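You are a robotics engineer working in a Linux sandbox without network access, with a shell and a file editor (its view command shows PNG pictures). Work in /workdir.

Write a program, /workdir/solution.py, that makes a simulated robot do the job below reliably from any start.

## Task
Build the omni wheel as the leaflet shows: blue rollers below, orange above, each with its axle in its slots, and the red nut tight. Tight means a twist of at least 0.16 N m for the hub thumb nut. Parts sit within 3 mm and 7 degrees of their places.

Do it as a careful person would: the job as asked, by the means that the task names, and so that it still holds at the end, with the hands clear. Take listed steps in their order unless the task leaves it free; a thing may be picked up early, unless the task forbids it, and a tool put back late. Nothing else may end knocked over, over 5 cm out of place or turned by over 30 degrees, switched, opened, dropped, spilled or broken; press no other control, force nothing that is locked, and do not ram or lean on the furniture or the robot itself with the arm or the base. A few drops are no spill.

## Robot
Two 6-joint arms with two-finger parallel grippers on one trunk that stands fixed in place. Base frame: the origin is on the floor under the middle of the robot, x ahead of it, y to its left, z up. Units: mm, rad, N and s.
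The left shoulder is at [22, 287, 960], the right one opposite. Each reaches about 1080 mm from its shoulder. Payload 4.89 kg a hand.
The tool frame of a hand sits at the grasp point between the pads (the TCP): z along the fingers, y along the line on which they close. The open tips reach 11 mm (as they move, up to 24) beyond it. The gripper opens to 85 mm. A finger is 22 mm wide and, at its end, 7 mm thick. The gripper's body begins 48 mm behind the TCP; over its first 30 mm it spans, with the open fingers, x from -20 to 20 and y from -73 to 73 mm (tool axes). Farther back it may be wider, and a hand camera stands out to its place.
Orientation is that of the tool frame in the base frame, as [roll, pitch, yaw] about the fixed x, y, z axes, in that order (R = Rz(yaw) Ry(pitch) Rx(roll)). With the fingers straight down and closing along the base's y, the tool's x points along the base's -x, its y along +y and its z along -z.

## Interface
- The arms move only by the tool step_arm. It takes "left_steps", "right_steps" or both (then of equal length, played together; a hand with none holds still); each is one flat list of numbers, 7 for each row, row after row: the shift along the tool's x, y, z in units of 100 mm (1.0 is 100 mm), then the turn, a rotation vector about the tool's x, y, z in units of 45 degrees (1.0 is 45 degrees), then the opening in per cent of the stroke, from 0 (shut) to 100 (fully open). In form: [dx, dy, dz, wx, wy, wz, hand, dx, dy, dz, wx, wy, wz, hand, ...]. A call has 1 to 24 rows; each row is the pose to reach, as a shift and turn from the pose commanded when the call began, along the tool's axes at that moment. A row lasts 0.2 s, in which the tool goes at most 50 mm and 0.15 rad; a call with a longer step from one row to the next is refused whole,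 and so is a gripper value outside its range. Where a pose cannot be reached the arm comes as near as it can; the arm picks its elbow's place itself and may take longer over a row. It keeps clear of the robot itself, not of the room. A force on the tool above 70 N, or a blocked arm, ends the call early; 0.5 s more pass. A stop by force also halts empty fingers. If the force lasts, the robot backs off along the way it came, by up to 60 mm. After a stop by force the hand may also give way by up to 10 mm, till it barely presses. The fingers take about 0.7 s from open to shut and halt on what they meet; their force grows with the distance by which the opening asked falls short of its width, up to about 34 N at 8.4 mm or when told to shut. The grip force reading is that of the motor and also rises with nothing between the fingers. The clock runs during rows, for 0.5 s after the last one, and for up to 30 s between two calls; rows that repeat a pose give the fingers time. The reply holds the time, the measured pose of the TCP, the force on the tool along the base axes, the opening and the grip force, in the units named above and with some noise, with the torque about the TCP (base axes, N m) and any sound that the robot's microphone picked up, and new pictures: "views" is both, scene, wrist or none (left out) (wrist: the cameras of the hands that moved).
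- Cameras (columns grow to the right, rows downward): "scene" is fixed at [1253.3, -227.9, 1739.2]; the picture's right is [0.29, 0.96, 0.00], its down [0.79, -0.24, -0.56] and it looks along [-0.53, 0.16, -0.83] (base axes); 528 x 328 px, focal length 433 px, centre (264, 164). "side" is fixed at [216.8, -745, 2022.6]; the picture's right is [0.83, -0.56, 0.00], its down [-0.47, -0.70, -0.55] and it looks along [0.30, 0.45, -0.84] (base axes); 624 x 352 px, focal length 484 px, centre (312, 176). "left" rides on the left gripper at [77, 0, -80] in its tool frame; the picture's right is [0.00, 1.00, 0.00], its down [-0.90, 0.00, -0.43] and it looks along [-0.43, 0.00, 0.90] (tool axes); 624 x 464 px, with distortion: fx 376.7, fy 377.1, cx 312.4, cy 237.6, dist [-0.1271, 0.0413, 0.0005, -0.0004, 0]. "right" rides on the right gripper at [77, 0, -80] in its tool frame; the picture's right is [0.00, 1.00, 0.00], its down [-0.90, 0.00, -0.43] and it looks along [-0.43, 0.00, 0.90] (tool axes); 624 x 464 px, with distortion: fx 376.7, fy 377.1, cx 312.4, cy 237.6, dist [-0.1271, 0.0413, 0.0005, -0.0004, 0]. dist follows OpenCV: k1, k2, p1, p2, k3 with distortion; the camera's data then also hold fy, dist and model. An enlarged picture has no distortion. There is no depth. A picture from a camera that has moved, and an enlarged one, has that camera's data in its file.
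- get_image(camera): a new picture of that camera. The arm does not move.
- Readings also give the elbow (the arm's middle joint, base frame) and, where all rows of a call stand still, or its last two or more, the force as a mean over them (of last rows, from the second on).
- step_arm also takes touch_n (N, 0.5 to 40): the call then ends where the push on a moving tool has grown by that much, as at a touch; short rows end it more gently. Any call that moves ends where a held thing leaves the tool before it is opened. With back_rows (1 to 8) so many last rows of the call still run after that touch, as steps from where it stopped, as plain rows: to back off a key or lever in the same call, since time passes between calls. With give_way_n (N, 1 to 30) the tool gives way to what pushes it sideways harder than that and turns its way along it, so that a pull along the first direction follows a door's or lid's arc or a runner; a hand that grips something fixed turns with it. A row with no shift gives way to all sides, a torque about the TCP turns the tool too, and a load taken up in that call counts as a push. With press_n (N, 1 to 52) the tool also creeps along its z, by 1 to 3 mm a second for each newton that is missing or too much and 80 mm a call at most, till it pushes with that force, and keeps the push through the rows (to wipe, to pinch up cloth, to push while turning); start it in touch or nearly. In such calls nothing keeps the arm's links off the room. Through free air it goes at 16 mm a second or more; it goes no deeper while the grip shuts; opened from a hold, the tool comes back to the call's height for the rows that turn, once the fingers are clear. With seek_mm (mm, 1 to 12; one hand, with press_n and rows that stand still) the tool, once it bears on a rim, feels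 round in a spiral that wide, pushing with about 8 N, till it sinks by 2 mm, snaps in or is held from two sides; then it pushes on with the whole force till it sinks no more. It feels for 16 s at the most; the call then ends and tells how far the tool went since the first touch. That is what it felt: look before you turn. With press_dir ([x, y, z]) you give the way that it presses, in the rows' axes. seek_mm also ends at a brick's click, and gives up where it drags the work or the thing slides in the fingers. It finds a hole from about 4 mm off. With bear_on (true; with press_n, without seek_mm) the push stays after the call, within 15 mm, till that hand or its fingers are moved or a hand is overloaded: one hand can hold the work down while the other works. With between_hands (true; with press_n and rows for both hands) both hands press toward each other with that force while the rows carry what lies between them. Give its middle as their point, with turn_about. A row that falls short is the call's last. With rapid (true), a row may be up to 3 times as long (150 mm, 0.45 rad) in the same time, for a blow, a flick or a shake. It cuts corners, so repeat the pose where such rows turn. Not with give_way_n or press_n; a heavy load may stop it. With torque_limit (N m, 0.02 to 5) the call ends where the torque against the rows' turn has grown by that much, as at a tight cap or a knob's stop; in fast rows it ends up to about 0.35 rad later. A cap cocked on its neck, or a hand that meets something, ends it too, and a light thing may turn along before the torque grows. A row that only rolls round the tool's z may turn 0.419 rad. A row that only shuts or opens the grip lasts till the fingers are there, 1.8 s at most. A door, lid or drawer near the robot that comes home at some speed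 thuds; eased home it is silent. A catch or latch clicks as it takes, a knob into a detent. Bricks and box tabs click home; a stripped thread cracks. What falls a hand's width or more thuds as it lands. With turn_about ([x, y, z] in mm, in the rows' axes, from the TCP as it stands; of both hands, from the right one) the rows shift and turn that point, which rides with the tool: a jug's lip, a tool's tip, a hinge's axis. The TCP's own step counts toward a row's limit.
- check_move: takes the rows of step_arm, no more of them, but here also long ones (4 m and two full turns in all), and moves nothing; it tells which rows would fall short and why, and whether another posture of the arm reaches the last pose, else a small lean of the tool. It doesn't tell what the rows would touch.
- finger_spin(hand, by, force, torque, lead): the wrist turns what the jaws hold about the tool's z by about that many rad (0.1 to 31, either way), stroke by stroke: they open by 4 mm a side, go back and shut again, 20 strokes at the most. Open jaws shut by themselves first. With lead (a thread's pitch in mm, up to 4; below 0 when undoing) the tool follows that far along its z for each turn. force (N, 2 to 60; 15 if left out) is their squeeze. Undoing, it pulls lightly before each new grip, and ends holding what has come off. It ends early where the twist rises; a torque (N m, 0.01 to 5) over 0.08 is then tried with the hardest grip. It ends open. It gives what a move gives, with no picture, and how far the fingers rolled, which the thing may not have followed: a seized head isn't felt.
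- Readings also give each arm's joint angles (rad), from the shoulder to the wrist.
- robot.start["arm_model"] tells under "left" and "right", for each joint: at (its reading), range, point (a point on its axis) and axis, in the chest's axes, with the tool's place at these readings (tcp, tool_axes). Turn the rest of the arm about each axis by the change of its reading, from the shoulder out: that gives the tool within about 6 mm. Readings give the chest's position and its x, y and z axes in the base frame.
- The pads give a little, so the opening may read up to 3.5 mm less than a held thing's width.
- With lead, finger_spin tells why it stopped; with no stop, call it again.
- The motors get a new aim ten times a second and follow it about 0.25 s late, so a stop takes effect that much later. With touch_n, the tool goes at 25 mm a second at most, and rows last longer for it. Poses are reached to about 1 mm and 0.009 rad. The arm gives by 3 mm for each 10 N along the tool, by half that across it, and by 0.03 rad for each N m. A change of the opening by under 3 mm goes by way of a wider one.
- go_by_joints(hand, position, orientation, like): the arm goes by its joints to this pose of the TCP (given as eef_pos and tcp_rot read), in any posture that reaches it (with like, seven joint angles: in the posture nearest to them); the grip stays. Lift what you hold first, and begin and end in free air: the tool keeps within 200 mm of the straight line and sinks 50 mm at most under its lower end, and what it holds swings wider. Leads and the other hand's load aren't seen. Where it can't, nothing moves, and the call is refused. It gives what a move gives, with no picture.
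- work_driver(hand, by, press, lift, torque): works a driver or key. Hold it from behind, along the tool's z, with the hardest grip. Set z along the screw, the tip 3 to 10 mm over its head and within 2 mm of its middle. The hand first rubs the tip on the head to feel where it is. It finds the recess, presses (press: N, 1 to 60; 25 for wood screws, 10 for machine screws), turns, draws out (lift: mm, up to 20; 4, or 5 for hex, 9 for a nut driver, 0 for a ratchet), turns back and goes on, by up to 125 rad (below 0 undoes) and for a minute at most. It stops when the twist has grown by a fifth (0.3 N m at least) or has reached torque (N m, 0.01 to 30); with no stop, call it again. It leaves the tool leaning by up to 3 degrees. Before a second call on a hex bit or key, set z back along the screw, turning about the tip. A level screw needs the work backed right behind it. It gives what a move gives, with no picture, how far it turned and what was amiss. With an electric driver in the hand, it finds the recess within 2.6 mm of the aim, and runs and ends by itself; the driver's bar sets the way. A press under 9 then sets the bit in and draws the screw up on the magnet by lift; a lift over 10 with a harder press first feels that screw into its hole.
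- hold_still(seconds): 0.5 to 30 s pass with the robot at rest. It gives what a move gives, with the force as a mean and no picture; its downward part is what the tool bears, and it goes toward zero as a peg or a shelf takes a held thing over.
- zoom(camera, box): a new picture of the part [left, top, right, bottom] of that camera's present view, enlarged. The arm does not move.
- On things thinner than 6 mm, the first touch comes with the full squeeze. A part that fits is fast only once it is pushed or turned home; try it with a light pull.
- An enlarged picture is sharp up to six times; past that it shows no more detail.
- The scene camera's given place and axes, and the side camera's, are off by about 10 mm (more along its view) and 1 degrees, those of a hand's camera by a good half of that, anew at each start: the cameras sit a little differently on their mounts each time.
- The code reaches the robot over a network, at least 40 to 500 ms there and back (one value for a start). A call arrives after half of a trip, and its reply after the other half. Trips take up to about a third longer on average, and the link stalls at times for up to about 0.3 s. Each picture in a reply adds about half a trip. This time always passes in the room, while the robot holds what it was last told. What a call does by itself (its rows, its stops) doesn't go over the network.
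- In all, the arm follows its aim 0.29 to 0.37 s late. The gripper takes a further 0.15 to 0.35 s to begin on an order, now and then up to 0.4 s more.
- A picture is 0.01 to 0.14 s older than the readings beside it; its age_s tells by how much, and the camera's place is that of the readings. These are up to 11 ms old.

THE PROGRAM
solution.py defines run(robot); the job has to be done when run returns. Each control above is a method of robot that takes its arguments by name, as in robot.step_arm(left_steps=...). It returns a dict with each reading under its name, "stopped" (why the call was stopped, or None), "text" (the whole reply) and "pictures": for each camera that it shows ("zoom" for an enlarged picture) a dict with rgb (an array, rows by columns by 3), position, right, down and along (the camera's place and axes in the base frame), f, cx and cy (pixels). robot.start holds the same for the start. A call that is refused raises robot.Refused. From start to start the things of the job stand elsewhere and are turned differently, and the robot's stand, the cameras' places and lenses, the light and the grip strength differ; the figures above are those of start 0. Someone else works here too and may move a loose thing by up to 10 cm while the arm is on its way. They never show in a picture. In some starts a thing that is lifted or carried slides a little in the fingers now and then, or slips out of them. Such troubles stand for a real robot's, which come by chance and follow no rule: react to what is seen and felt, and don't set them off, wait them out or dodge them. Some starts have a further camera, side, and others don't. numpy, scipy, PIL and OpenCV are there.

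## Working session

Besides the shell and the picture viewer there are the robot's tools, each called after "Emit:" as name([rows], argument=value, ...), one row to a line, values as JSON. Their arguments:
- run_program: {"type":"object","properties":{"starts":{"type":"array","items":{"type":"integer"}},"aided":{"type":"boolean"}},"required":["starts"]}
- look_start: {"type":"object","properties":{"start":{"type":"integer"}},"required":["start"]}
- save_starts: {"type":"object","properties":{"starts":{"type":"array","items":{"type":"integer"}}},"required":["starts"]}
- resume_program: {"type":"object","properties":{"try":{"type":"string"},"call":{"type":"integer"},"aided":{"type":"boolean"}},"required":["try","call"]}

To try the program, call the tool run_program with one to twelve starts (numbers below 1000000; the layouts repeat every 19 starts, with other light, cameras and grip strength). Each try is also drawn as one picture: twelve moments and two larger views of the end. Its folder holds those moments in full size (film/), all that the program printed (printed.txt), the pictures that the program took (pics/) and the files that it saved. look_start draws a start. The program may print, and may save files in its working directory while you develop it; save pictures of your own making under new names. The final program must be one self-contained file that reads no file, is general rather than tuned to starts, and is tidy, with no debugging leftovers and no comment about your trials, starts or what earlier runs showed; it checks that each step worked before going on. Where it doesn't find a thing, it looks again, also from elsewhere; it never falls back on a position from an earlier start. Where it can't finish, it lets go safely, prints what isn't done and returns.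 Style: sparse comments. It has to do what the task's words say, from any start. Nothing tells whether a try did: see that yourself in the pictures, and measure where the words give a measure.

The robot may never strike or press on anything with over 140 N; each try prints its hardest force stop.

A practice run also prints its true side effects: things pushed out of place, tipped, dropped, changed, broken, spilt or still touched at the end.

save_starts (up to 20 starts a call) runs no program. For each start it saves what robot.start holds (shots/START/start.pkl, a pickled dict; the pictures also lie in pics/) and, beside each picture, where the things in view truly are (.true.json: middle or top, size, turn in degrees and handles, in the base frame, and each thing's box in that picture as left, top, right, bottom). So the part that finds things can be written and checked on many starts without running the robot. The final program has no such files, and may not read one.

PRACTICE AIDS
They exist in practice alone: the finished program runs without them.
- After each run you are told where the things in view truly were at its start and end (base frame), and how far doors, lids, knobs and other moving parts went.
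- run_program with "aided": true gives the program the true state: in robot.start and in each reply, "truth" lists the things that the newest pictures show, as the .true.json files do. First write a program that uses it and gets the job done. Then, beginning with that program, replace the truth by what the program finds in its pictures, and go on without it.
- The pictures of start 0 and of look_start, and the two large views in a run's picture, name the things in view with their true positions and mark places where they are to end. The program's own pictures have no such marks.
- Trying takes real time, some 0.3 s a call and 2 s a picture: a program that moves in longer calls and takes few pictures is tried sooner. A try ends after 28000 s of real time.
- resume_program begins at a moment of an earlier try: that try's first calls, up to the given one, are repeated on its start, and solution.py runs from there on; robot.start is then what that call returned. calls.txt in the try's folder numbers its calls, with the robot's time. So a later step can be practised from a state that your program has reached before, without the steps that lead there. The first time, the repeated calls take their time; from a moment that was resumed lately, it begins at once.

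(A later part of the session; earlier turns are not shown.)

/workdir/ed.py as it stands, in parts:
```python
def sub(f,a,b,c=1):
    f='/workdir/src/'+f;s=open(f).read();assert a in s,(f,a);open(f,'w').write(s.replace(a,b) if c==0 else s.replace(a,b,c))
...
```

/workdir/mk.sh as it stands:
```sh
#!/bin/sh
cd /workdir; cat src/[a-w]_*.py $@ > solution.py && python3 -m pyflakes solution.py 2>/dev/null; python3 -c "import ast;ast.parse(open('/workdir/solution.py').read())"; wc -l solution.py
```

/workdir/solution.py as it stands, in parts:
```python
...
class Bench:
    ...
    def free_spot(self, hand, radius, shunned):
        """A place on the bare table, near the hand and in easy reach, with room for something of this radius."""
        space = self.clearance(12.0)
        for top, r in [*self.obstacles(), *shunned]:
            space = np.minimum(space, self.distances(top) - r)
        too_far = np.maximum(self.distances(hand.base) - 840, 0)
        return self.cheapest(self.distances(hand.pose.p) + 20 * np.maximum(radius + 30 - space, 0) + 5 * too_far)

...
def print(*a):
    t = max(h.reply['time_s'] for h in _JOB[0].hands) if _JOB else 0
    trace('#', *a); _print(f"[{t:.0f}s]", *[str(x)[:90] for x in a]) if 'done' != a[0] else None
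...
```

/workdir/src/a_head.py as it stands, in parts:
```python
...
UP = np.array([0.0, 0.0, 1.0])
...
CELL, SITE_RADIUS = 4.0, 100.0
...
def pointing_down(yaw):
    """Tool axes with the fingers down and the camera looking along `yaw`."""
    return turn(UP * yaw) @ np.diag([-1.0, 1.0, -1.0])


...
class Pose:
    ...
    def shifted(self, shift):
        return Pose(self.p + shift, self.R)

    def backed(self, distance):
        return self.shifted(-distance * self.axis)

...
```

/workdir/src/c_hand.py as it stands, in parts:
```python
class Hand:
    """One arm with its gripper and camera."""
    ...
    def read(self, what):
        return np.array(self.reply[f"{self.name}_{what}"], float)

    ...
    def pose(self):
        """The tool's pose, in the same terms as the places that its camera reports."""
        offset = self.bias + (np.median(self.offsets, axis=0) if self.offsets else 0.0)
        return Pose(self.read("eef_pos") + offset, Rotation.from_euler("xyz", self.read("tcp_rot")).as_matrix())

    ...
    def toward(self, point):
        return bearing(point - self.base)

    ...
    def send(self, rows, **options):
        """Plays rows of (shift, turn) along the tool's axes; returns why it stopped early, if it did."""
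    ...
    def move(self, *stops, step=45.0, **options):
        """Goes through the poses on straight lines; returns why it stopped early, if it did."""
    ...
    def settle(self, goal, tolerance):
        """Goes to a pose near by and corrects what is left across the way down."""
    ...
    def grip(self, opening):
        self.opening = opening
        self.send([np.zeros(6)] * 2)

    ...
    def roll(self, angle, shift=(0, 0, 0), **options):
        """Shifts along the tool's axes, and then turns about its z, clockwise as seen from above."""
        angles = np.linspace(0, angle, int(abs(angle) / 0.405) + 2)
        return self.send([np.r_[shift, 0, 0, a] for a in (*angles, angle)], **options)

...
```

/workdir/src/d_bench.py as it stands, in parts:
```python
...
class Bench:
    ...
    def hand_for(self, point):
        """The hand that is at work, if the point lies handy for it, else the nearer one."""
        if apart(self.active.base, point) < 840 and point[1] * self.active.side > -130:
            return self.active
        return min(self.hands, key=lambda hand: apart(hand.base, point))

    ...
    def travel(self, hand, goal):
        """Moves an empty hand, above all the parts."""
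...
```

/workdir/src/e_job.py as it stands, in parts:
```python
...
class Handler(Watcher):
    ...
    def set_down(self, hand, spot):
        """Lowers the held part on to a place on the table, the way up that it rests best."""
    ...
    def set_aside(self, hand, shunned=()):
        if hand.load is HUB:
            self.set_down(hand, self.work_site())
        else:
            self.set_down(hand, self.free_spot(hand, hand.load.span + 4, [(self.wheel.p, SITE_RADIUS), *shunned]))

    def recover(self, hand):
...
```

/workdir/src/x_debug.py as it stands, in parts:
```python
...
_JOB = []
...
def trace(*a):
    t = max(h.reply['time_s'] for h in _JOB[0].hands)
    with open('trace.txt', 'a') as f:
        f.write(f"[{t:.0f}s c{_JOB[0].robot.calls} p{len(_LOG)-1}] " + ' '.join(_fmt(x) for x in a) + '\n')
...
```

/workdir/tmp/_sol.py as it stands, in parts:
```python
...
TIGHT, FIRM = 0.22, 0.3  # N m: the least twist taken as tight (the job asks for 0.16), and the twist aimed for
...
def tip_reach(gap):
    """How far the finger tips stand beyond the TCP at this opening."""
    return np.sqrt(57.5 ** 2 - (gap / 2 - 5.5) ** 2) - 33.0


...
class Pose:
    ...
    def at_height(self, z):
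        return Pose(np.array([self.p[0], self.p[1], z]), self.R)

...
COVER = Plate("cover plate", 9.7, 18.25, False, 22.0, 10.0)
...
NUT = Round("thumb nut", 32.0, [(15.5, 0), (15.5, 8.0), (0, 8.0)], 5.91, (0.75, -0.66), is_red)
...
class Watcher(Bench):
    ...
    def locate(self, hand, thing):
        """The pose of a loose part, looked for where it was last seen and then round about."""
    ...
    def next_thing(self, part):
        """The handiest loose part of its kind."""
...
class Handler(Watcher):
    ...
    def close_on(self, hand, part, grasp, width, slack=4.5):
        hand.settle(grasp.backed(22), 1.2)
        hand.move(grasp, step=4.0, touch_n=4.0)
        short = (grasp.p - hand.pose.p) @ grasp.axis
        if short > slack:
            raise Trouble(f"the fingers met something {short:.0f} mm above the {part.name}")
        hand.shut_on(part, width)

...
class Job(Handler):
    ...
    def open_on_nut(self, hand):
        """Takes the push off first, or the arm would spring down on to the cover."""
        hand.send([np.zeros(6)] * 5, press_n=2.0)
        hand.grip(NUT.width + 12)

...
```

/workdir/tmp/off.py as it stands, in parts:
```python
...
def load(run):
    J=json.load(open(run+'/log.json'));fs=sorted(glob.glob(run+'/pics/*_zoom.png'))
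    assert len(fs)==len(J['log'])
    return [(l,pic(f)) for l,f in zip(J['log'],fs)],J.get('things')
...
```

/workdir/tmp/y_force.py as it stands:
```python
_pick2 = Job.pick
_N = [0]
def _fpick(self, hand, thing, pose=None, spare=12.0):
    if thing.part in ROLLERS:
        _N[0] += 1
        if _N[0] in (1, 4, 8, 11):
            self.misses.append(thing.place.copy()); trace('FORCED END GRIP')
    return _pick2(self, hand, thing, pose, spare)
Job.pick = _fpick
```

```bash
cd /workdir; grep -v "carry\|pocket\|stroke" runs/015_start24/trace.txt | cut -c1-170 | head -120
```

```text
[48s c28 p11] stock [751.97 98.57 755.31] [] spo[690 360] cov[ 762 -110] blu[681 490] blu[588 103] blu[563 170] blu[ 537 -195] blu[717 566] ora[ 816 -226] ora[ 556 -334] 
[48s c28 p11] # done survey
[61s c33 p13] pick left hub plate [752. 98. 755.]
[68s c38 p14]   held [-1.52 0. 70.32] [-0. -0. -1.] 7.4 tool [ 0. 0. -1.]
[68s c38 p14] set_down hub plate [710. 76. 740.]
[80s c47 p16] FORCED END GRIP
[80s c47 p16] pick left blue roller [588. 103. 753.]
[92s c54 p18]   held [-1. 0. 16.1] [ 0. 1. -0.04] 44.7 tool [ 0. -0. -1.]
[92s c54 p18] set_down blue roller [554. -44. 740.]
[107s c61 p19] pick left blue roller [564. 171. 753.]
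[117s c68 p21]   held [ 0.07 0. 18.05] [-1. -0.01 -0.01] 21.0 tool [ 0.06 -0.07 -1. ]
[132s c76 p22] down [-0.59 -1.18 0.02] [-0.3 0.2 1.7] [-0.29 -0.08 17.78] [-1. -0.03 -0. ]
[139s c80 p23] pick left blue roller [555. -44. 750.]
[150s c87 p25]   held [ 2.38 0. 15.81] [ 1. -0.01 -0. ] 21.0 tool [-0.1 0.01 -0.99]
[160s c93 p26] down [ 0. -0.38 0.25] [-1.9 1.2 6.6] [ 2.47 -0.23 15.48] [1. 0.03 0. ]
[166s c97 p27] FORCED END GRIP
[166s c97 p27] pick left blue roller [682. 490. 753.]
[177s c104 p29]   held [-0.32 0. 16.16] [ 0. 1. -0.01] 44.7 tool [-0. 0. -1.]
[177s c104 p29] set_down blue roller [646. 552. 740.]
[192s c111 p30] pick left blue roller [646. 552. 750.]
[207s c118 p32]   held [ 0.65 0. 17.41] [-1. -0. -0.] 21.2 tool [-0.02 0.1 -0.99]
[223s c125 p33] down [0.49 0.08 0.2 ] [-0.1 -0.9 4.9] [ 0.47 -0.17 16.99] [-1. -0.09 0.01]
[229s c129 p34] pick left blue roller [717. 566. 753.]
[242s c136 p36]   held [ 1.08 0. 17.69] [ 1. 0.01 -0.01] 21.4 tool [-0.02 0.09 -1. ]
[255s c142 p37] down [0.26 0.3 0.48] [-0.2 0.7 3.5] [ 0.42 -0.1 17.44] [ 1. 0.04 -0.01]
[262s c146 p38] pick right blue roller [ 538. -195. 753.]
[279s c156 p40]   held [ 0.45 0. 17.86] [-1. 0. -0.01] 20.6 tool [ 0.03 0.09 -1. ]
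[291s c162 p41] down [-1.18 -1.08 0.03] [ 0.4 -0.6 6.3] [ 1.07 -0.28 18.15] [-1. -0. -0.]
[297s c166 p42] pick left spoke plate [690. 360. 770.]
[312s c175 p44]   held [-0.21 0. 25.92] [ 0. 0. -1.] 30.1 tool [ 0. 0. -1.]
[331s c182 p45] mount [ 0.52 1.59 -0.4 ] [ 0.02 -0.28 26.68] [-0. 0.01 -1. ] True
[336s c186 p46] plate [ 0.89 1.74 23.56] -35.92 [ 0. -0. 1.]
[336s c186 p46] # done layer blue roller spoke plate
[338s c188 p47] FORCED END GRIP
[338s c188 p47] pick left orange roller [740. 243. 753.]
[350s c195 p49]   held [-0.05 0. 13.37] [-0. -1. -0.04] 44.8 tool [-0. -0. -1.]
[350s c195 p49] set_down orange roller [874. 360. 740.]
[366s c202 p50] pick left orange roller [549. 29. 753.]
[377s c209 p52]   held [ 0.19 0. 20.06] [ 1. -0. -0.01] 21.7 tool [-0.01 0.1 -1. ]
[389s c217 p53] down [0.01 0.18 0.34] [-0.6 0. 2.7] [ 0.59 0.01 19.79] [ 1. 0.01 -0. ]
[396s c221 p54] pick left orange roller [545. 338. 753.]
[407s c228 p56]   held [-0.84 0. 17.59] [ 1. -0. -0.] 21.6 tool [-0.08 -0.05 -0.99]
[417s c233 p57] down [ 0.47 -0.44 0.72] [0. 1. 2.2] [-0.66 -0.14 17.26] [ 1. 0.03 -0.01]
[423s c237 p58] FORCED END GRIP
[423s c237 p58] pick left orange roller [874. 360. 751.]
[438s c245 p60]   held [ 0.64 0. 15.26] [ 0. 1. -0.03] 44.6 tool [ 0. 0. -1.]
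[438s c245 p60] set_down orange roller [874. 360. 740.]
[450s c252 p61] pick right orange roller [ 817. -226. 753.]
[466s c260 p63]   held [ 0.88 0. 18.54] [ 1. -0. 0.] 22.2 tool [-0.01 -0.1 -0.99]
[482s c269 p64] down [1.35 1.31 4.89] [ 0.2 -0.1 0.9] [ 0.94 -0.14 18.26] [ 1. 0. -0.]
[491s c276 p65] down [ 0.09 -0.14 0.96] [ 0. -0.7 0.4] [ 0.95 -0.15 18.25] [ 1. 0. -0.]
[496s c280 p66] pick right orange roller [ 557. -334. 753.]
[509s c288 p68]   held [-0. 0. 17.36] [ 1. -0. -0.01] 20.9 tool [-0.09 0.01 -1. ]
[522s c294 p69] down [-0.28 0.06 0.37] [-1.6 -1.3 5.5] [-0.13 -0.1 16.79] [ 1. 0.06 -0.04]
[528s c298 p70] pick left orange roller [874. 360. 751.]
[547s c306 p72]   held [ 0.83 0. 15.8 ] [ 0. 1. -0.05] 44.8 tool [-0. 0.01 -1. ]
[547s c306 p72] set_down orange roller [874. 360. 740.]
[559s c313 p73] pick left orange roller [875. 359. 751.]
[574s c320 p75]   held [-0.72 0. 16.12] [-0. 1. -0.05] 45.1 tool [ 0. -0. -1.]
[574s c320 p75] set_down orange roller [874. 360. 740.]
[586s c327 p76] pick left orange roller [874. 361. 751.]
[601s c334 p78]   held [ 0.91 0. 16.41] [ 0. 1. -0.06] 44.7 tool [-0. 0. -1.]
[601s c334 p78] set_down orange roller [874. 360. 740.]
[613s c341 p79] pick left orange roller [874. 360. 751.]
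[628s c348 p81]   held [-1.06 0. 13.26] [-0. 1. -0.04] 45.1 tool [-0. 0.01 -1. ]
[628s c348 p81] set_down orange roller [874. 364. 740.]
[641s c355 p82] pick left orange roller [874. 364. 752.]
[656s c362 p84]   held [ 0.91 0. 14.7 ] [ 0. 1. -0.04] 45.0 tool [ 0. -0. -1.]
[656s c362 p84] set_down orange roller [874. 364. 740.]
[669s c369 p85] pick left orange roller [874. 364. 750.]
[685s c377 p87]   held [-0.41 0. 14.04] [-0. 1. -0.05] 44.7 tool [-0.01 0. -1. ]
[685s c377 p87] set_down orange roller [874. 364. 740.]
[698s c384 p88] pick left orange roller [875. 365. 751.]
[712s c391 p90]   held [-0.09 0. 18.46] [ 0. -1. -0.01] 44.9 tool [-0.1 -0. -0.99]
[712s c391 p90] set_down orange roller [878. 364. 740.]
[725s c398 p91] pick left orange roller [879. 365. 751.]
[740s c405 p93]   held [-2.4 0. 16.96] [-0. -1. -0.01] 45.0 tool [-0.1 -0. -1. ]
[740s c405 p93] set_down orange roller [882. 368. 740.]
[752s c412 p94] pick left orange roller [883. 367. 751.]
[766s c419 p96]   held [ 0.15 0. 16.4 ] [ 0. 1. -0.08] 44.8 tool [ 0. 0. -1.]
[766s c419 p96] set_down orange roller [882. 368. 740.]
[778s c426 p97] pick left orange roller [883. 369. 751.]
[793s c433 p99]   held [ 0.09 0. 15.3 ] [ 0. 1. -0.07] 44.9 tool [-0. 0. -1.]
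[793s c433 p99] set_down orange roller [882. 368. 740.]
[805s c440 p100] pick left orange roller [882. 367. 751.]
[821s c448 p102]   held [ 0.6 0. 15.57] [-0. 1. -0.01] 44.9 tool [-0. -0. -1.]
[821s c448 p102] set_down orange roller [882. 368. 740.]
[834s c455 p103] pick left orange roller [882. 369. 751.]
[850s c462 p105]   held [ 1.41 0. 15.19] [-0. 1. -0.04] 44.8 tool [-0. -0. -1.]
[850s c462 p105] set_down orange roller [882. 368. 740.]
[862s c469 p106] pick left orange roller [882. 368. 751.]
[879s c478 p108]   held [-0.61 0. 15.11] [ 0.01 1. -0.04] 44.7 tool [-0. 0.01 -1. ]
[879s c478 p108] set_down orange roller [882. 368. 740.]
[892s c485 p109] pick left orange roller [881. 368. 750.]
[906s c492 p111]   held [ 0.51 0. 15.77] [-0. 1. -0.05] 44.8 tool [ 0. 0. -1.]
[906s c492 p111] set_down orange roller [878. 368. 740.]
[918s c499 p112] pick left orange roller [878. 369. 751.]
[932s c506 p114]   held [-1.3 0. 14.33] [-0. 1. -0.05] 44.7 tool [ 0. -0. -1.]
[932s c506 p114] set_down orange roller [878. 372. 740.]
[944s c513 p115] pick left orange roller [878. 372. 751.]
[958s c520 p117]   held [-1.31 0. 16.52] [ 0. -1. 0.04] 44.8 tool [-0.09 -0. -1. ]
[958s c520 p117] set_down orange roller [878. 376. 740.]
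[970s c527 p118] pick left orange roller [879. 377. 751.]
[984s c534 p120]   held [ 0.79 0. 15.1 ] [-0. 1. -0.01] 44.8 tool [-0. -0. -1.]
[984s c534 p120] set_down orange roller [882. 376. 740.]
[996s c541 p121] pick left orange roller [882. 375. 751.]
[1010s c548 p123]   held [-1.07 0. 15.22] [-0. 1. -0.09] 44.8 tool [-0. 0. -1.]
[1010s c548 p123] set_down orange roller [882. 376. 740.]
[1023s c555 p124] pick left orange roller [883. 377. 750.]
[1037s c562 p126]   held [-0.04 0. 14.95] [ 0. -1. -0.01] 44.6 tool [-0. -0. -1.]
[1037s c562 p126] set_down orange roller [882. 376. 740.]
[1049s c569 p127] pick left orange roller [882. 376. 751.]
[1064s c577 p129]   held [-1.22 0. 14.7 ] [ 0. 1. -0.02] 44.9 tool [ 0. 0.01 -1. ]
[1064s c577 p129] set_down orange roller [886. 376. 740.]
[1076s c584 p130] pick left orange roller [884. 377. 752.]
[1090s c591 p132]   held [ 1.72 0. 16.42] [ 0. 1. -0.06] 44.9 tool [ 0. -0. -1.]
[1090s c591 p132] set_down orange roller [886. 376. 740.]
[1102s c598 p133] pick left orange roller [887. 376. 751.]
[1113s c605 p135]   held [-0.71 0. 18.14] [ 1. -0. -0.] 21.5 tool [-0.1 -0.01 -0.99]
[1124s c610 p136] down [-0.73 -0.84 0.28] [-1. 0.3 4.8] [-0.64 -0.16 17.94] [1. 0.05 0. ]
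```

```bash
cd /workdir; grep -h -A4 "FORCED" runs/015_start2[68]/trace.txt | grep -v "carry\|pocket" | cut -c1-130; grep twists runs/015*/trace.txt | cut -c1-300
```

```text
[62s c30 p12] FORCED END GRIP
[62s c30 p12] pick right orange roller [794. -45. 757.]
[74s c37 p14]   held [ 0.07 0. 17.32] [ 0. -1. -0.01] 44.8 tool [-0.02 -0.09 -1. ]
[74s c37 p14] set_down orange roller [ 706. -236. 744.]
--
[179s c93 p27] FORCED END GRIP
[179s c93 p27] pick left blue roller [826. 269. 757.]
[194s c100 p29]   held [ 0.31 0. 14.52] [-0. 1. -0.05] 44.8 tool [-0. -0. -1.]
[194s c100 p29] set_down blue roller [826. 344. 744.]
--
[382s c191 p50] FORCED END GRIP
[382s c191 p50] pick left orange roller [681. 206. 757.]
[397s c198 p52]   held [-0.01 0. 15.15] [ 0. -1. -0.03] 44.6 tool [ 0. 0. -1.]
[397s c198 p52] set_down orange roller [690. 308. 744.]
--
[482s c241 p61] FORCED END GRIP
[482s c241 p61] pick right orange roller [ 764. -184. 757.]
[500s c249 p63]   held [ 0.01 0. 15.31] [ 0. 1. -0.05] 44.8 tool [-0. -0. -1.]
[500s c249 p63] set_down orange roller [ 842. -176. 744.]
--
[54s c30 p12] FORCED END GRIP
[54s c30 p12] pick right blue roller [727. 48. 755.]
[67s c38 p14]   held [-0.18 0. 17.71] [-0. -1. -0.02] 44.9 tool [ 0. 0. -1.]
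[67s c38 p14] set_down blue roller [686. 112. 742.]
--
[153s c95 p26] FORCED END GRIP
[153s c95 p26] pick right blue roller [ 701. -301. 755.]
[163s c102 p28]   held [-1.12 0. 17.12] [-0. -1. 0.02] 44.7 tool [ 0.03 -0.1 -0.99]
[163s c102 p28] set_down blue roller [ 698. -372. 742.]
--
[275s c166 p41] FORCED END GRIP
[275s c166 p41] pick left blue roller [933. 399. 755.]
[287s c173 p43]   held [ 0.8 0. 13.82] [-0. 1. -0.05] 44.9 tool [-0.01 -0. -1. ]
[287s c173 p43] set_down blue roller [866. 400. 742.]
--
[394s c236 p57] FORCED END GRIP
[394s c236 p57] pick left orange roller [934. 296. 755.]
[407s c243 p59]   held [-0.12 0. 14.6 ] [ 0. -1. -0.01] 44.6 tool [-0. -0. -1.]
[407s c243 p59] set_down orange roller [866. 396. 742.]
runs/015_start24/trace.txt:[1327s c706 p146] twists 0.21 [13. 13. 15. 15. 15. 15. 15.] [ 0.21 0.21 0.13 0.1 0.03 0.01 -0.09] [4.47 4.17 3.77 3.17 2.77 2.07 1.67]
runs/015_start24/trace.txt:[1358s c727 p146] twists 0.28 [13. 13. 13. 15. 17. 17. 19. 19. 21. 21. 23.] [0.19 0.3 0.27 0.18 0.28 0.17 0.3 0.23 0.31 0.28 0.16] [ 5.07 4.87 4.77 4.57 4.27 4.17 3.97 3.77 3.07 1.77 -1.63]
runs/015_start26/trace.txt:[823s c399 p85] twists 0.31 [13. 13. 13. 13. 15. 17. 19.] [0.11 0.29 0.33 0.29 0.28 0.31 0.34] [4.92 4.62 4.52 4.42 4.32 4.12 4.02]
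runs/015_start28/trace.txt:[733s c407 p85] twists 0.33 [13. 13. 13.] [0.21 0.33 0.43] [5.61 5.51 5.21]
```

```bash
cd /workdir; cat > tmp/e1.py <<'EOF'
from ed import *
sub('e_job.py', """            self.set_down(hand, self.free_spot(hand, hand.load.span + 4, [(self.wheel.p, SITE_RADIUS), *shunned]))
""", """            shunned = [*shunned, (self.wheel.p, SITE_RADIUS), *((miss, 10.0) for miss in self.misses)]
            self.set_down(hand, self.free_spot(hand, hand.load.span + 4, shunned))
""")
EOF
python3 -c "import sys; sys.path.insert(0,'/workdir'); exec(open('tmp/e1.py').read())"
cat > tmp/undo_tail.py <<'EOF'

def run(robot):
    h = Hand.__new__(Hand)
    h.robot, h.name, h.reply = robot, "left", robot.hold_still(seconds=0.5)
    h.base = np.array([22., 287., 960.]); h.side = 1; h.bias = np.zeros(3); h.offsets = []; h.opening = 44.0; h.load = None
    nut = np.array(NUT_AT, float)
    g = Pose(nut + [0, 0, 22.5], pointing_down(h.toward(nut)))
    h.move(g.shifted(UP * 100), g.shifted(UP * 28))
    h.settle(g.shifted(UP * 22), 1.0)
    h.move(g, step=4.0, touch_n=4.0)
    h.grip(0)
    print('gap', h.gap, h.pose.p)
    h.send([np.zeros(6)] * 4, press_n=15.0, bear_on=True)
    out = []
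    for k in range(24):
        h.roll(-0.02, press_n=15.0, bear_on=True)
        out.append((round(float(h.read("ft_torque")[2]), 2), round(float(h.pose.p[2] - g.p[2]), 1)))
    print([o[0] for o in out]); print([o[1] for o in out])
    h.send([np.zeros(6)] * 5, press_n=2.0)
    h.grip(44.0)
    h.move(h.pose.backed(100), step=20.0)
EOF
(cat src/a_head.py src/b_parts.py src/b_view.py src/c_hand.py; echo "NUT_AT = (722, 60, 806)"; cat tmp/undo_tail.py) > solution.py; tail -3 runs/014_start14/calls.txt | cut -c1-150;  tail -2 runs/015_start24/calls.txt | cut -c1-150
```

```text
383 699.0 s step_arm
384 699.1 s zoom
385 702.9 s step_arm
734 1369.2 s zoom
735 1373.5 s step_arm
```

Emit:
resume_program(try="014_start14", call=385)

```text
start 14: the program ran to its end; ended at 767 s after 33 calls; force stops 0; side effects: none; picture: runs/016_start14/film.png
truly, at the start (base frame, mm): hub plate middle [760.0, 87.0, 776.0], turned -98.0 degrees; black spoke plate middle [817.0, 234.0, 764.0], turned 92.0 degrees; cover plate middle [835.0, -352.0, 756.0], turned -16.0 degrees; blue roller middle [639.0, 284.0, 759.0], turned 119.0 degrees; blue roller middle [685.0, 367.0, 759.0], turned -11.0 degrees; blue roller middle [591.0, -9.0, 751.0], turned -14.0 degrees; blue roller middle [675.0, -159.0, 759.0], turned -91.0 degrees; blue roller middle [709.0, 473.0, 750.0], turned -65.0 degrees; orange roller middle [660.0, -46.0, 751.0], turned -109.0 degrees; orange roller middle [577.0, 283.0, 751.0], turned -49.0 degrees; orange roller middle [747.0, -93.0, 759.0], turned 119.0 degrees; orange roller middle [584.0, -131.0, 751.0], turned -122.0 degrees; orange roller middle [591.0, -215.0, 751.0], turned 114.0 degrees; hub thumb nut middle [876.0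, 15.0, 748.0], turned -76.0 degrees; omni cover board middle [748.0, -210.0, 746.0], turned -90.0 degrees; omni spoke board middle [742.0, 326.0, 746.0], turned -89.0 degrees
truly, at the end (base frame, mm): hub plate middle [720.0, 61.0, 776.0], turned -99.0 degrees; black spoke plate middle [837.0, 221.0, 764.0], turned 90.0 degrees; cover plate middle [848.0, -354.0, 756.0], turned -23.0 degrees; blue roller middle [697.0, 107.0, 752.0], turned 116.0 degrees; blue roller middle [758.0, 97.0, 752.0], turned -135.0 degrees; blue roller middle [672.0, 52.0, 754.0], turned 156.0 degrees; blue roller middle [711.0, 8.0, 752.0], turned -99.0 degrees; blue roller middle [767.0, 36.0, 752.0], turned 153.0 degrees; orange roller middle [660.0, -46.0, 751.0], turned -109.0 degrees; orange roller middle [577.0, 283.0, 751.0], turned -49.0 degrees; orange roller middle [772.0, -49.0, 751.0], turned 100.0 degrees; orange roller middle [824.0, 87.0, 751.0], turned 26.0 degrees; orange roller middle [735.0, 131.0, 751.0], turned -107.0 degrees; hub thumb nut middle [876.0, 15.0, 748.0], turned -76.0 degrees; omni wheel leaflet middle [1008.0, 50.0, 873.0], turned -90.0 degrees; omni spoke board middle [748.0, 314.0, 746.0], turned -91.0 degrees
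gap 7.3 [721.9  60.3 827.7]
[-0.05, -0.02, -0.05, -0.04, 0.01, -0.01, -0.01, -0.02, -0.03, 0.03, -0.06, -0.1, -0.07, -0.05, -0.01, -0.04, 0.02, -0.03, -0.08, -0.13, -0.05, -0.09, -0.09, -0.12]
[-3.0, -3.9, -4.4, -4.6, -5.0, -5.3, -5.7, -6.0, -6.7, -7.2, -7.2, -7.2, -7.2, -7.2, -7.3, -7.2, -7.2, -7.2, -7.2, -7.2, -7.2, -7.2, -7.2, -7.2]
```

```bash
cd /workdir; cat > tmp/y_undo.py <<'EOF'
FIRM = TIGHT
_run = run
def run(robot):
    _run(robot)
    job = _JOB[0]
    thing = job.next_thing(NUT)
    hand = job.hand_for(thing.place)
    nut = job.locate(hand, thing)
    boss = job.wheel.p[2] + COVER.boss_height
    grasp = Pose(nut.p, pointing_down(hand.toward(nut.p))).at_height(boss + 7).backed(tip_reach(NUT.width))
    hand.opening = NUT.width + 12
    job.travel(hand, grasp.backed(28))
    job.close_on(hand, NUT, grasp, NUT.width)
    hand.send([np.zeros(6)] * 4, press_n=14.0, bear_on=True)
    out = []
    for k in range(24):
        hand.roll(-0.015 if k < 12 else -0.04, press_n=14.0, bear_on=True)
        out.append((hand.read("ft_torque")[2], hand.pose.p[2] - grasp.p[2]))
    trace('undo', *np.array(out).T)
    job.open_on_nut(hand)
    hand.move(hand.pose.backed(60), step=10.0)
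EOF
sed -i 's/in (1, 4, 8, 11)/in (3, 9)/' tmp/y_force.py
./mk.sh src/x_debug.py tmp/y_force.py tmp/y_undo.py
```

```text
1634 solution.py
```

Emit:
run_program(starts=[30,32,34,35,36,37])

```text
start 30: the program ran to its end; ended at 777 s after 398 calls; force stops 0; side effects: none; picture: runs/017_start30/film.png
truly, at the start (base frame, mm): hub plate middle [775.0, -29.0, 776.0], turned -94.0 degrees; black spoke plate middle [904.0, 211.0, 764.0], turned -73.0 degrees; cover plate middle [901.0, -230.0, 758.0], turned -67.0 degrees; blue roller middle [700.0, 263.0, 751.0], turned 159.0 degrees; blue roller middle [775.0, 284.0, 759.0], turned -118.0 degrees; blue roller middle [952.0, -459.0, 750.0], turned -30.0 degrees; blue roller middle [946.0, -373.0, 759.0], turned 98.0 degrees; blue roller middle [971.0, -7.0, 751.0], turned 169.0 degrees; orange roller middle [823.0, 366.0, 750.0], turned 110.0 degrees; orange roller middle [867.0, 83.0, 759.0], turned -160.0 degrees; orange roller middle [799.0, -514.0, 751.0], turned 113.0 degrees; orange roller middle [969.0, -127.0, 751.0], turned -87.0 degrees; orange roller middle [854.0, -465.0, 751.0], turned 78.0 degrees; hub thumb nut middle [776.0, -239.0, 756.0], turned -80.0 degrees; omni cover board middle [848.0, -310.0, 746.0], turned -90.0 degrees
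truly, at the end (base frame, mm): hub plate middle [755.0, -14.0, 776.0], turned -85.0 degrees; black spoke plate middle [755.0, -16.0, 771.0], turned -85.0 degrees; cover plate middle [756.0, -17.0, 788.0], turned -85.0 degrees; blue roller middle [721.0, 24.0, 752.0], turned 131.0 degrees; blue roller middle [782.0, 29.0, 752.0], turned -121.0 degrees; blue roller middle [706.0, -36.0, 752.0], turned 23.0 degrees; blue roller middle [760.0, -68.0, 752.0], turned 95.0 degrees; blue roller middle [807.0, -28.0, 752.0], turned 167.0 degrees; orange roller middle [751.0, 37.0, 775.0], turned 95.0 degrees; orange roller middle [804.0, 5.0, 775.0], turned -157.0 degrees; orange roller middle [729.0, -61.0, 775.0], turned 59.0 degrees; orange roller middle [704.0, -3.0, 775.0], turned -13.0 degrees; orange roller middle [790.0, -55.0, 775.0], turned 130.0 degrees; hub thumb nut middle [755.0, -16.0, 806.0], turned -17.0 degrees; omni spoke board middle [862.0, 209.0, 746.0], turned -87.0 degrees; omni cover board middle [848.0, -310.0, 746.0], turned -90.0 degrees
[406s] Trying again: the fingers shut to 39 mm on the orange roller.
[719s] The wheel is built and its nut is tight.

start 32: the program ran to its end; ended at 806 s after 422 calls; force stops 0; side effects: none; picture: runs/017_start32/film.png
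truly, at the start (base frame, mm): hub plate middle [899.0, -25.0, 776.0], turned -88.0 degrees; black spoke plate middle [959.0, 293.0, 764.0], turned 93.0 degrees; cover plate middle [897.0, -239.0, 758.0], turned 179.0 degrees; blue roller middle [844.0, 357.0, 759.0], turned -95.0 degrees; blue roller middle [972.0, 109.0, 751.0], turned 41.0 degrees; blue roller middle [832.0, -365.0, 759.0], turned 79.0 degrees; blue roller middle [683.0, -392.0, 751.0], turned -146.0 degrees; blue roller middle [744.0, 461.0, 751.0], turned -107.0 degrees; orange roller middle [759.0, -44.0, 751.0], turned 41.0 degrees; orange roller middle [694.0, -18.0, 751.0], turned 81.0 degrees; orange roller middle [672.0, -217.0, 751.0], turned -118.0 degrees; orange roller middle [729.0, 37.0, 751.0], turned 47.0 degrees; orange roller middle [952.0, -351.0, 759.0], turned -157.0 degrees; hub thumb nut middle [905.0, -453.0, 748.0], turned 7.0 degrees; omni cover board middle [846.0, -257.0, 746.0], turned -89.0 degrees; omni spoke board middle [848.0, 260.0, 746.0], turned -90.0 degrees
truly, at the end (base frame, mm): hub plate middle [763.0, 3.0, 776.0], turned -79.0 degrees; black spoke plate middle [763.0, 1.0, 771.0], turned 65.0 degrees; cover plate middle [762.0, 0.0, 788.0], turned -151.0 degrees; blue roller middle [724.0, 37.0, 752.0], turned -43.0 degrees; blue roller middle [785.0, 50.0, 752.0], turned 65.0 degrees; blue roller middle [774.0, -51.0, 752.0], turned 101.0 degrees; blue roller middle [717.0, -25.0, 752.0], turned 29.0 degrees; blue roller middle [816.0, -6.0, 752.0], turned 173.0 degrees; orange roller middle [741.0, -46.0, 775.0], turned 66.0 degrees; orange roller middle [753.0, 52.0, 775.0], turned 101.0 degrees; orange roller middle [802.0, -34.0, 775.0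], turned -43.0 degrees; orange roller middle [711.0, 7.0, 775.0], turned -7.0 degrees; orange roller middle [809.0, 27.0, 775.0], turned 29.0 degrees; hub thumb nut middle [763.0, 1.0, 806.0], turned 75.0 degrees; omni cover board middle [846.0, -257.0, 746.0], turned -89.0 degrees; omni spoke board middle [848.0, 260.0, 746.0], turned -90.0 degrees
[749s] The wheel is built and its nut is tight.

start 34: the program ran to its end; ended at 722 s after 424 calls; force stops 0; side effects: none; picture: runs/017_start34/film.png
truly, at the start (base frame, mm): hub plate middle [811.0, 4.0, 776.0], turned -84.0 degrees; black spoke plate middle [839.0, 399.0, 764.0], turned -85.0 degrees; cover plate middle [797.0, -196.0, 758.0], turned -153.0 degrees; blue roller middle [579.0, 36.0, 751.0], turned 135.0 degrees; blue roller middle [727.0, 244.0, 759.0], turned 172.0 degrees; blue roller middle [657.0, -47.0, 751.0], turned 25.0 degrees; blue roller middle [573.0, -250.0, 751.0], turned 151.0 degrees; blue roller middle [706.0, 44.0, 751.0], turned -7.0 degrees; orange roller middle [708.0, 151.0, 750.0], turned -118.0 degrees; orange roller middle [590.0, 432.0, 751.0], turned -156.0 degrees; orange roller middle [588.0, -374.0, 751.0], turned 156.0 degrees; orange roller middle [676.0, -491.0, 751.0], turned -45.0 degrees; orange roller middle [811.0, -459.0, 751.0], turned 71.0 degrees; hub thumb nut middle [633.0, -126.0, 753.0], turned -88.0 degrees; omni cover board middle [748.0, -260.0, 746.0], turned -90.0 degrees; omni spoke board middle [764.0, 306.0, 746.0], turned -92.0 degrees
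truly, at the end (base frame, mm): hub plate middle [768.0, 2.0, 776.0], turned -69.0 degrees; black spoke plate middle [768.0, 0.0, 771.0], turned -70.0 degrees; cover plate middle [767.0, -1.0, 788.0], turned -142.0 degrees; blue roller middle [724.0, 29.0, 752.0], turned 147.0 degrees; blue roller middle [821.0, 3.0, 752.0], turned -177.0 degrees; blue roller middle [727.0, -32.0, 752.0], turned 39.0 degrees; blue roller middle [787.0, -49.0, 752.0], turned 111.0 degrees; blue roller middle [782.0, 51.0, 752.0], turned 75.0 degrees; orange roller middle [750.0, 49.0, 775.0], turned -69.0 degrees; orange roller middle [716.0, -2.0, 775.0], turned -177.0 degrees; orange roller middle [754.0, -50.0, 775.0], turned 74.0 degrees; orange roller middle [809.0, 33.0, 775.0], turned 38.0 degrees; orange roller middle [812.0, -29.0, 775.0], turned 147.0 degrees; hub thumb nut middle [768.0, 0.0, 806.0], turned -76.0 degrees; omni wheel leaflet middle [998.0, 77.0, 873.0], turned -90.0 degrees; omni cover board middle [748.0, -260.0, 746.0], turned -90.0 degrees
[672s] The wheel is built and its nut is tight.

start 35: the program ran to its end; ended at 930 s after 479 calls; force stops 0; side effects: none; picture: runs/017_start35/film.png
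truly, at the start (base frame, mm): hub plate middle [810.0, 85.0, 776.0], turned -104.0 degrees; black spoke plate middle [893.0, 320.0, 764.0], turned 42.0 degrees; cover plate middle [890.0, -121.0, 758.0], turned -99.0 degrees; blue roller middle [695.0, 548.0, 751.0], turned -143.0 degrees; blue roller middle [680.0, 383.0, 751.0], turned 123.0 degrees; blue roller middle [922.0, -12.0, 750.0], turned -58.0 degrees; blue roller middle [915.0, -323.0, 751.0], turned 84.0 degrees; blue roller middle [774.0, 195.0, 751.0], turned 75.0 degrees; orange roller middle [968.0, 93.0, 751.0], turned 30.0 degrees; orange roller middle [777.0, 513.0, 751.0], turned 135.0 degrees; orange roller middle [683.0, -125.0, 751.0], turned -8.0 degrees; orange roller middle [683.0, 84.0, 751.0], turned 59.0 degrees; orange roller middle [973.0, -274.0, 751.0], turned -175.0 degrees; hub thumb nut middle [686.0, -211.0, 748.0], turned -100.0 degrees; omni spoke board middle [850.0, 358.0, 746.0], turned -90.0 degrees
truly, at the end (base frame, mm): hub plate middle [735.0, 65.0, 776.0], turned -86.0 degrees; black spoke plate middle [735.0, 63.0, 771.0], turned 57.0 degrees; cover plate middle [735.0, 62.0, 788.0], turned -87.0 degrees; blue roller middle [685.0, 44.0, 752.0], turned -158.0 degrees; blue roller middle [701.0, 104.0, 752.0], turned 130.0 degrees; blue roller middle [786.0, 51.0, 752.0], turned -14.0 degrees; blue roller middle [738.0, 11.0, 752.0], turned 94.0 degrees; blue roller middle [763.0, 108.0, 752.0], turned 58.0 degrees; orange roller middle [768.0, 23.0, 775.0], turned 129.0 degrees; orange roller middle [684.0, 76.0, 775.0], turned 165.0 degrees; orange roller middle [783.0, 83.0, 775.0], turned 21.0 degrees; orange roller middle [732.0, 115.0, 775.0], turned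 93.0 degrees; orange roller middle [707.0, 19.0, 775.0], turned 57.0 degrees; hub thumb nut middle [735.0, 63.0, 806.0], turned -151.0 degrees; omni cover board middle [847.0, -159.0, 746.0], turned -90.0 degrees; omni spoke board middle [850.0, 358.0, 746.0], turned -90.0 degrees
[604s] Trying again: the cover plate has shifted in the fingers.
[871s] The wheel is built and its nut is tight.

start 36: the program ran to its end; ended at 872 s after 493 calls; force stops 0; side effects: none; picture: runs/017_start36/film.png
truly, at the start (base frame, mm): hub plate middle [741.0, -35.0, 776.0], turned -73.0 degrees; black spoke plate middle [895.0, 348.0, 764.0], turned -92.0 degrees; cover plate middle [963.0, -354.0, 758.0], turned -47.0 degrees; blue roller middle [692.0, 398.0, 751.0], turned -92.0 degrees; blue roller middle [795.0, 440.0, 751.0], turned -78.0 degrees; blue roller middle [937.0, -47.0, 751.0], turned -12.0 degrees; blue roller middle [877.0, -112.0, 751.0], turned 114.0 degrees; blue roller middle [688.0, 151.0, 751.0], turned -35.0 degrees; orange roller middle [770.0, 91.0, 751.0], turned 157.0 degrees; orange roller middle [752.0, 186.0, 759.0], turned 29.0 degrees; orange roller middle [901.0, 24.0, 751.0], turned 7.0 degrees; orange roller middle [697.0, -314.0, 751.0], turned 36.0 degrees; orange roller middle [677.0, -251.0, 751.0], turned -91.0 degrees; hub thumb nut middle [965.0, -107.0, 748.0], turned -115.0 degrees; omni spoke board middle [848.0, 260.0, 746.0], turned -90.0 degrees; green plug middle [852.0, 616.0, 746.0], turned -90.0 degrees
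truly, at the end (base frame, mm): hub plate middle [744.0, -34.0, 776.0], turned -66.0 degrees; black spoke plate middle [744.0, -36.0, 771.0], turned -138.0 degrees; cover plate middle [745.0, -35.0, 788.0], turned 6.0 degrees; blue roller middle [699.0, -9.0, 752.0], turned -30.0 degrees; blue roller middle [704.0, -70.0, 752.0], turned -138.0 degrees; blue roller middle [765.0, -84.0, 752.0], turned -66.0 degrees; blue roller middle [797.0, -31.0, 752.0], turned -174.0 degrees; blue roller middle [756.0, 16.0, 752.0], turned -102.0 degrees; orange roller middle [723.0, 13.0, 775.0], turned 114.0 degrees; orange roller middle [692.0, -40.0, 775.0], turned 6.0 degrees; orange roller middle [784.0, -1.0, 775.0], turned 42.0 degrees; orange roller middle [733.0, -87.0, 775.0], turned 78.0 degrees; orange roller middle [789.0, -63.0, 775.0], turned 150.0 degrees; hub thumb nut middle [744.0, -35.0, 806.0], turned -40.0 degrees; omni cover board middle [856.0, -264.0, 746.0], turned -88.0 degrees; omni spoke board middle [848.0, 260.0, 746.0], turned -90.0 degrees
[259s] Trying again: trouble with the spoke plate: stopped in row 11 (left hand): the held thing 
[438s] Trying again: trouble with the orange roller: stopped in row 12 (right hand): the held thi
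[460s] Trying again: the fingers met something 3 mm above the orange roller.
[510s] Trying again: the orange roller does not go into its slots.
[818s] The wheel is built and its nut is tight.

start 37: the program ran to its end; ended at 800 s after 488 calls; force stops 0; side effects: none; picture: runs/017_start37/film.png
truly, at the start (base frame, mm): hub plate middle [774.0, 25.0, 776.0], turned -84.0 degrees; black spoke plate middle [805.0, 408.0, 764.0], turned 97.0 degrees; cover plate middle [769.0, -229.0, 758.0], turned -178.0 degrees; blue roller middle [764.0, 249.0, 759.0], turned 67.0 degrees; blue roller middle [731.0, 164.0, 751.0], turned 144.0 degrees; blue roller middle [904.0, -350.0, 750.0], turned -9.0 degrees; blue roller middle [582.0, -246.0, 751.0], turned -163.0 degrees; blue roller middle [632.0, 494.0, 751.0], turned 39.0 degrees; orange roller middle [796.0, 142.0, 751.0], turned -158.0 degrees; orange roller middle [603.0, 383.0, 751.0], turned 11.0 degrees; orange roller middle [606.0, -4.0, 751.0], turned 86.0 degrees; orange roller middle [658.0, 126.0, 751.0], turned -84.0 degrees; orange roller middle [689.0, -464.0, 751.0], turned -79.0 degrees; hub thumb nut middle [728.0, -336.0, 756.0], turned -128.0 degrees; omni cover board middle [751.0, -230.0, 746.0], turned -86.0 degrees; omni spoke board middle [770.0, 315.0, 746.0], turned -90.0 degrees
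truly, at the end (base frame, mm): hub plate middle [756.0, 15.0, 776.0], turned -49.0 degrees; black spoke plate middle [757.0, 14.0, 771.0], turned 95.0 degrees; cover plate middle [756.0, 13.0, 788.0], turned -121.0 degrees; blue roller middle [753.0, 67.0, 752.0], turned -85.0 degrees; blue roller middle [706.0, 26.0, 752.0], turned 167.0 degrees; blue roller middle [792.0, -25.0, 752.0], turned -49.0 degrees; blue roller middle [730.0, -31.0, 752.0], turned -121.0 degrees; blue roller middle [806.0, 35.0, 752.0], turned 23.0 degrees; orange roller middle [762.0, -38.0, 775.0], turned -86.0 degrees; orange roller middle [785.0, 59.0, 775.0], turned 59.0 degrees; orange roller middle [708.0, -6.0, 775.0], turned 23.0 degrees; orange roller middle [723.0, 54.0, 775.0], turned -49.0 degrees; orange roller middle [808.0, 2.0, 775.0], turned -13.0 degrees; hub thumb nut middle [757.0, 14.0, 806.0], turned -67.0 degrees; omni wheel leaflet middle [1010.0, 37.0, 873.0], turned -91.0 degrees; omni cover board middle [751.0, -230.0, 746.0], turned -86.0 degrees
[104s] Trying again: the blue roller has moved.
[153s] Trying again: trouble with the blue roller: stopped in row 9 (left hand): the held thing l
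[519s] Trying again: trouble with the cover plate: stopped in row 7 (right hand): the held thing 
[749s] The wheel is built and its nut is tight.
```

```bash
cd /workdir; grep -h "twists\|undo" runs/017*/trace.txt | cut -c1-380; grep -v "carry\|pocket\|stroke" runs/017_start36/trace.txt | sed -n '/42[0-9]s/,/5[5-9][0-9]s/p' | cut -c1-170 | head -30; grep -v "carry\|pocket\|stroke" runs/017_start35/trace.txt | grep -B4 -A10 "shifted in" | cut -c1-170
```

```text
[707s c356 p76] twists 0.28 [13. 13. 13. 13. 13.] [0.18 0.1 0.2 0.34 0.28] [5.44 5.24 5.14 5.04 5.04]
[771s c395 p79] undo [-0.3 -0.27 -0.28 -0.3 -0.29 -0.32 -0.29 -0.27 -0.28 -0.29 -0.28 -0.22 -0.24 -0.23 -0.13 -0.17 -0.14 -0.09 -0.08 -0.08 -0.04 -0.02 -0.05 -0.05] [-0.35 -0.35 -0.35 -0.35 -0.35 -0.35 -0.35 -0.35 -0.35 -0.35 -0.35 -0.35 -0.35 -0.35 -0.35 -0.35 -0.35 -0.35 -0.35 -0.35 -0.35 -0.35 -0.35 -0.35]
[737s c380 p82] twists 0.28 [13. 13. 13. 13.] [0.24 0.14 0.28 0.33] [5.11 4.91 5.01 4.91]
[800s c419 p85] undo [-0.25 -0.3 -0.27 -0.32 -0.32 -0.31 -0.25 -0.26 -0.3 -0.29 -0.23 -0.22 -0.19 -0.19 -0.19 -0.13 -0.11 -0.1 -0.04 -0.06 -0.07 -0.06 -0.04 -0.06] [0.54 0.54 0.54 0.54 0.54 0.54 0.54 0.54 0.54 0.54 0.54 0.54 0.54 0.54 0.54 0.54 0.54 0.54 0.54 0.54 0.54 0.54 0.54 0.54]
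[661s c382 p81] twists 0.29 [13. 13. 13. 13.] [0.22 0.15 0.29 0.3 ] [5.66 5.46 5.36 5.26]
[717s c421 p84] undo [-0.2 -0.32 -0.32 -0.33 -0.3 -0.3 -0.27 -0.32 -0.28 -0.3 -0.25 -0.28 -0.24 -0.18 -0.15 -0.14 -0.13 -0.09 -0.12 -0.05 -0.04 -0.03 -0.03 -0.02] [0.61 0.61 0.61 0.61 0.61 0.61 0.61 0.61 0.61 0.61 0.61 0.61 0.61 0.61 0.61 0.61 0.61 0.61 0.61 0.61 0.61 0.61 0.61 0.61]
[840s c425 p85] twists 0.18 [13. 13. 13. 15.] [0.16 0.24 0.18 0.12] [ 2.9 2.1 1.4 -0.2]
[859s c437 p85] twists 0.25 [13. 13.] [0.25 0.26] [4.5 3.7]
[924s c476 p88] undo [-0.2 -0.23 -0.28 -0.27 -0.24 -0.26 -0.18 -0.2 -0.17 -0.12 -0.16 -0.23 -0.3 -0.41 -0.36 -0.32 -0.31 -0.31 -0.3 -0.18 -0.19 -0.28 -0.33 -0.36] [-1.92 -2.12 -2.42 -3.02 -3.82 -4.42 -5.22 -5.82 -6.62 -7.62 -8.22 -8.52 -8.62 -8.82 -8.82 -8.82 -8.82 -8.72 -8.72 -8.62 -8.62 -8.62 -8.62 -8.62]
[807s c451 p98] twists 0.36 [13. 13.] [0.36 0.41] [5.77 5.47]
[867s c490 p101] undo [-0.12 -0.2 -0.23 -0.27 -0.34 -0.28 -0.25 -0.3 -0.32 -0.32 -0.33 -0.27 -0.31 -0.25 -0.2 -0.2 -0.15 -0.15 -0.12 -0.07 -0.07 -0.03 -0.03 -0.01] [ 0.74 0.54 0.44 0.24 -0.16 -0.26 -0.26 -0.26 -0.26 -0.26 -0.26 -0.36 -0.36 -0.36 -0.26 -0.26 -0.26 -0.26 -0.36 -0.06 -0.06 -0.06 -0.06 -0.06]
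[715s c429 p91] twists 0.14 [13. 13. 13. 13. 13. 13.] [0.1 0.14 0.15 0.12 0.14 0.05] [ 3.48 2.68 1.78 1.28 0.48 -0.42]
[738s c446 p91] twists 0.27 [13. 13. 13. 13. 13. 13. 13.] [-0.02 -0.05 -0.06 0.06 0.22 0.27 0.35] [4.08 2.98 2.28 1.58 1.38 1.08 0.68]
[794s c485 p94] undo [-0.09 -0.09 -0.11 -0.15 -0.05 -0.09 -0.16 -0.23 -0.39 -0.3 -0.27 -0.32 -0.23 -0.21 -0.3 -0.41 -0.4 -0.31 -0.38 -0.41 -0.35 -0.4 -0.36 -0.38] [-3.83 -4.53 -5.03 -5.73 -6.53 -7.43 -7.83 -7.93 -7.93 -7.93 -7.93 -7.93 -7.83 -7.83 -7.83 -7.83 -7.83 -8.03 -8.03 -8.03 -8.03 -8.03 -8.03 -7.93]
[421s c243 p62] pick right orange roller [ 677. -252. 753.]
[435s c251 p64]   held [-0.2 0. 16.89] [-1. -0. -0.] 21.3 tool [ 0.1 -0.01 -0.99]
[438s c252 p64]   ! right stopped in row 12 (right hand): the held thing left the tool; the commanded pose is now the measured one {}
[438s c252 p64] # Trying again: trouble with the orange roller: stopped in row 12 (right hand): the held thing left the tool; the commanded pose is now the measured one.
[445s c256 p65] pick right orange roller [ 768. -186. 753.]
[460s c266 p69] # Trying again: the fingers met something 3 mm above the orange roller.
[466s c269 p70] pick right orange roller [ 698. -314. 753.]
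[478s c276 p72]   held [ 0.39 0. 21.84] [ 1. 0.02 -0.01] 20.5 tool [ 0.12 0.19 -0.97]
[493s c285 p73] down [ 0.04 -0.3 4.61] [-0.1 0.9 -0.1] [-1.14 0.57 21.56] [1. 0.06 0. ]
[498s c289 p74] down [-0.19 -0.21 4.36] [ 0.5 -0.2 0.9] [-1.08 0.57 21.58] [ 1. 0.06 -0.01]
[504s c294 p75] down [-0.12 -0.08 4.7 ] [-0.6 0. 1.3] [-1.11 0.59 21.6 ] [ 1. 0.06 -0.02]
[510s c299 p76] down [ 0.65 -0.1 4.84] [ 0.6 -0.9 1. ] [-1.03 0.6 21.53] [ 1. 0.07 -0.02]
[510s c299 p76] # Trying again: the orange roller does not go into its slots.
[512s c300 p76] set_down orange roller [ 694. -176. 740.]
[527s c308 p77] pick right orange roller [ 694. -176. 752.]
[537s c315 p79]   held [ 0.39 0. 17. ] [ 1. -0.01 -0.05] 21.6 tool [-0. -0.01 -1. ]
[545s c320 p80] down [ 0.3 -0.41 4.48] [ 0. -0.3 1.6] [ 0.2 0.19 16.64] [ 1. 0.01 -0.07]
[552s c325 p81] down [ 0.15 -0.74 0.46] [-0.8 0.3 3.9] [ 0.24 0.2 16.63] [ 1. 0.01 -0.08]
[582s c317 p74] mount [0.65 0.5 8.72] [ 0.88 0.02 24.22] [-0. -0.01 -1. ] True
[600s c318 p74]   ! right None {'the right tool went since the first touch': [0.3, 2.6, -3.1]}
[600s c318 p74] seek [ 0.75 3. -3.38] {'the right tool went since the first touch': [0.3, 2.6, -3.1]}
[601s c319 p74] mount [ 0.75 2.8 -3.38] False
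[604s c321 p75] # Trying again: the cover plate has shifted in the fingers.
[606s c322 p75] set_down cover plate [ 806. -392. 741.]
[632s c332 p76] pick right cover plate [ 806. -392. 748.]
[650s c341 p78]   held [-0.51 0. 23.69] [-0.01 -0. -1. ] 44.0 tool [ 0. 0. -1.]
[668s c349 p79] mount [0.63 1.18 8.53] [-0.5 -0.14 23.92] [-0.01 -0. -1. ] True
[673s c350 p79]   ! right stopped in row 2 (right hand): it sank and bears again, or is held from two sides; the commanded pose is now the measured one {'the right tool w
[673s c350 p79] seek [ 0.43 0.28 -1.97] {'stopped': 'stopped in row 2 (right hand): it sank and bears again, or is held from two sides; the commanded pose is now the meas
[674s c351 p79] mount [ 0.73 0.28 -1.97] False
[683s c356 p80] plate [0.71 0.69 9.86] -0.75 [0. 0. 1.]
[683s c356 p80] # done layer orange roller cover plate
[686s c358 p81] nut [ -44.99 -277.02 -40.53] -58.53 [-0.03 -0.05 1. ]
```

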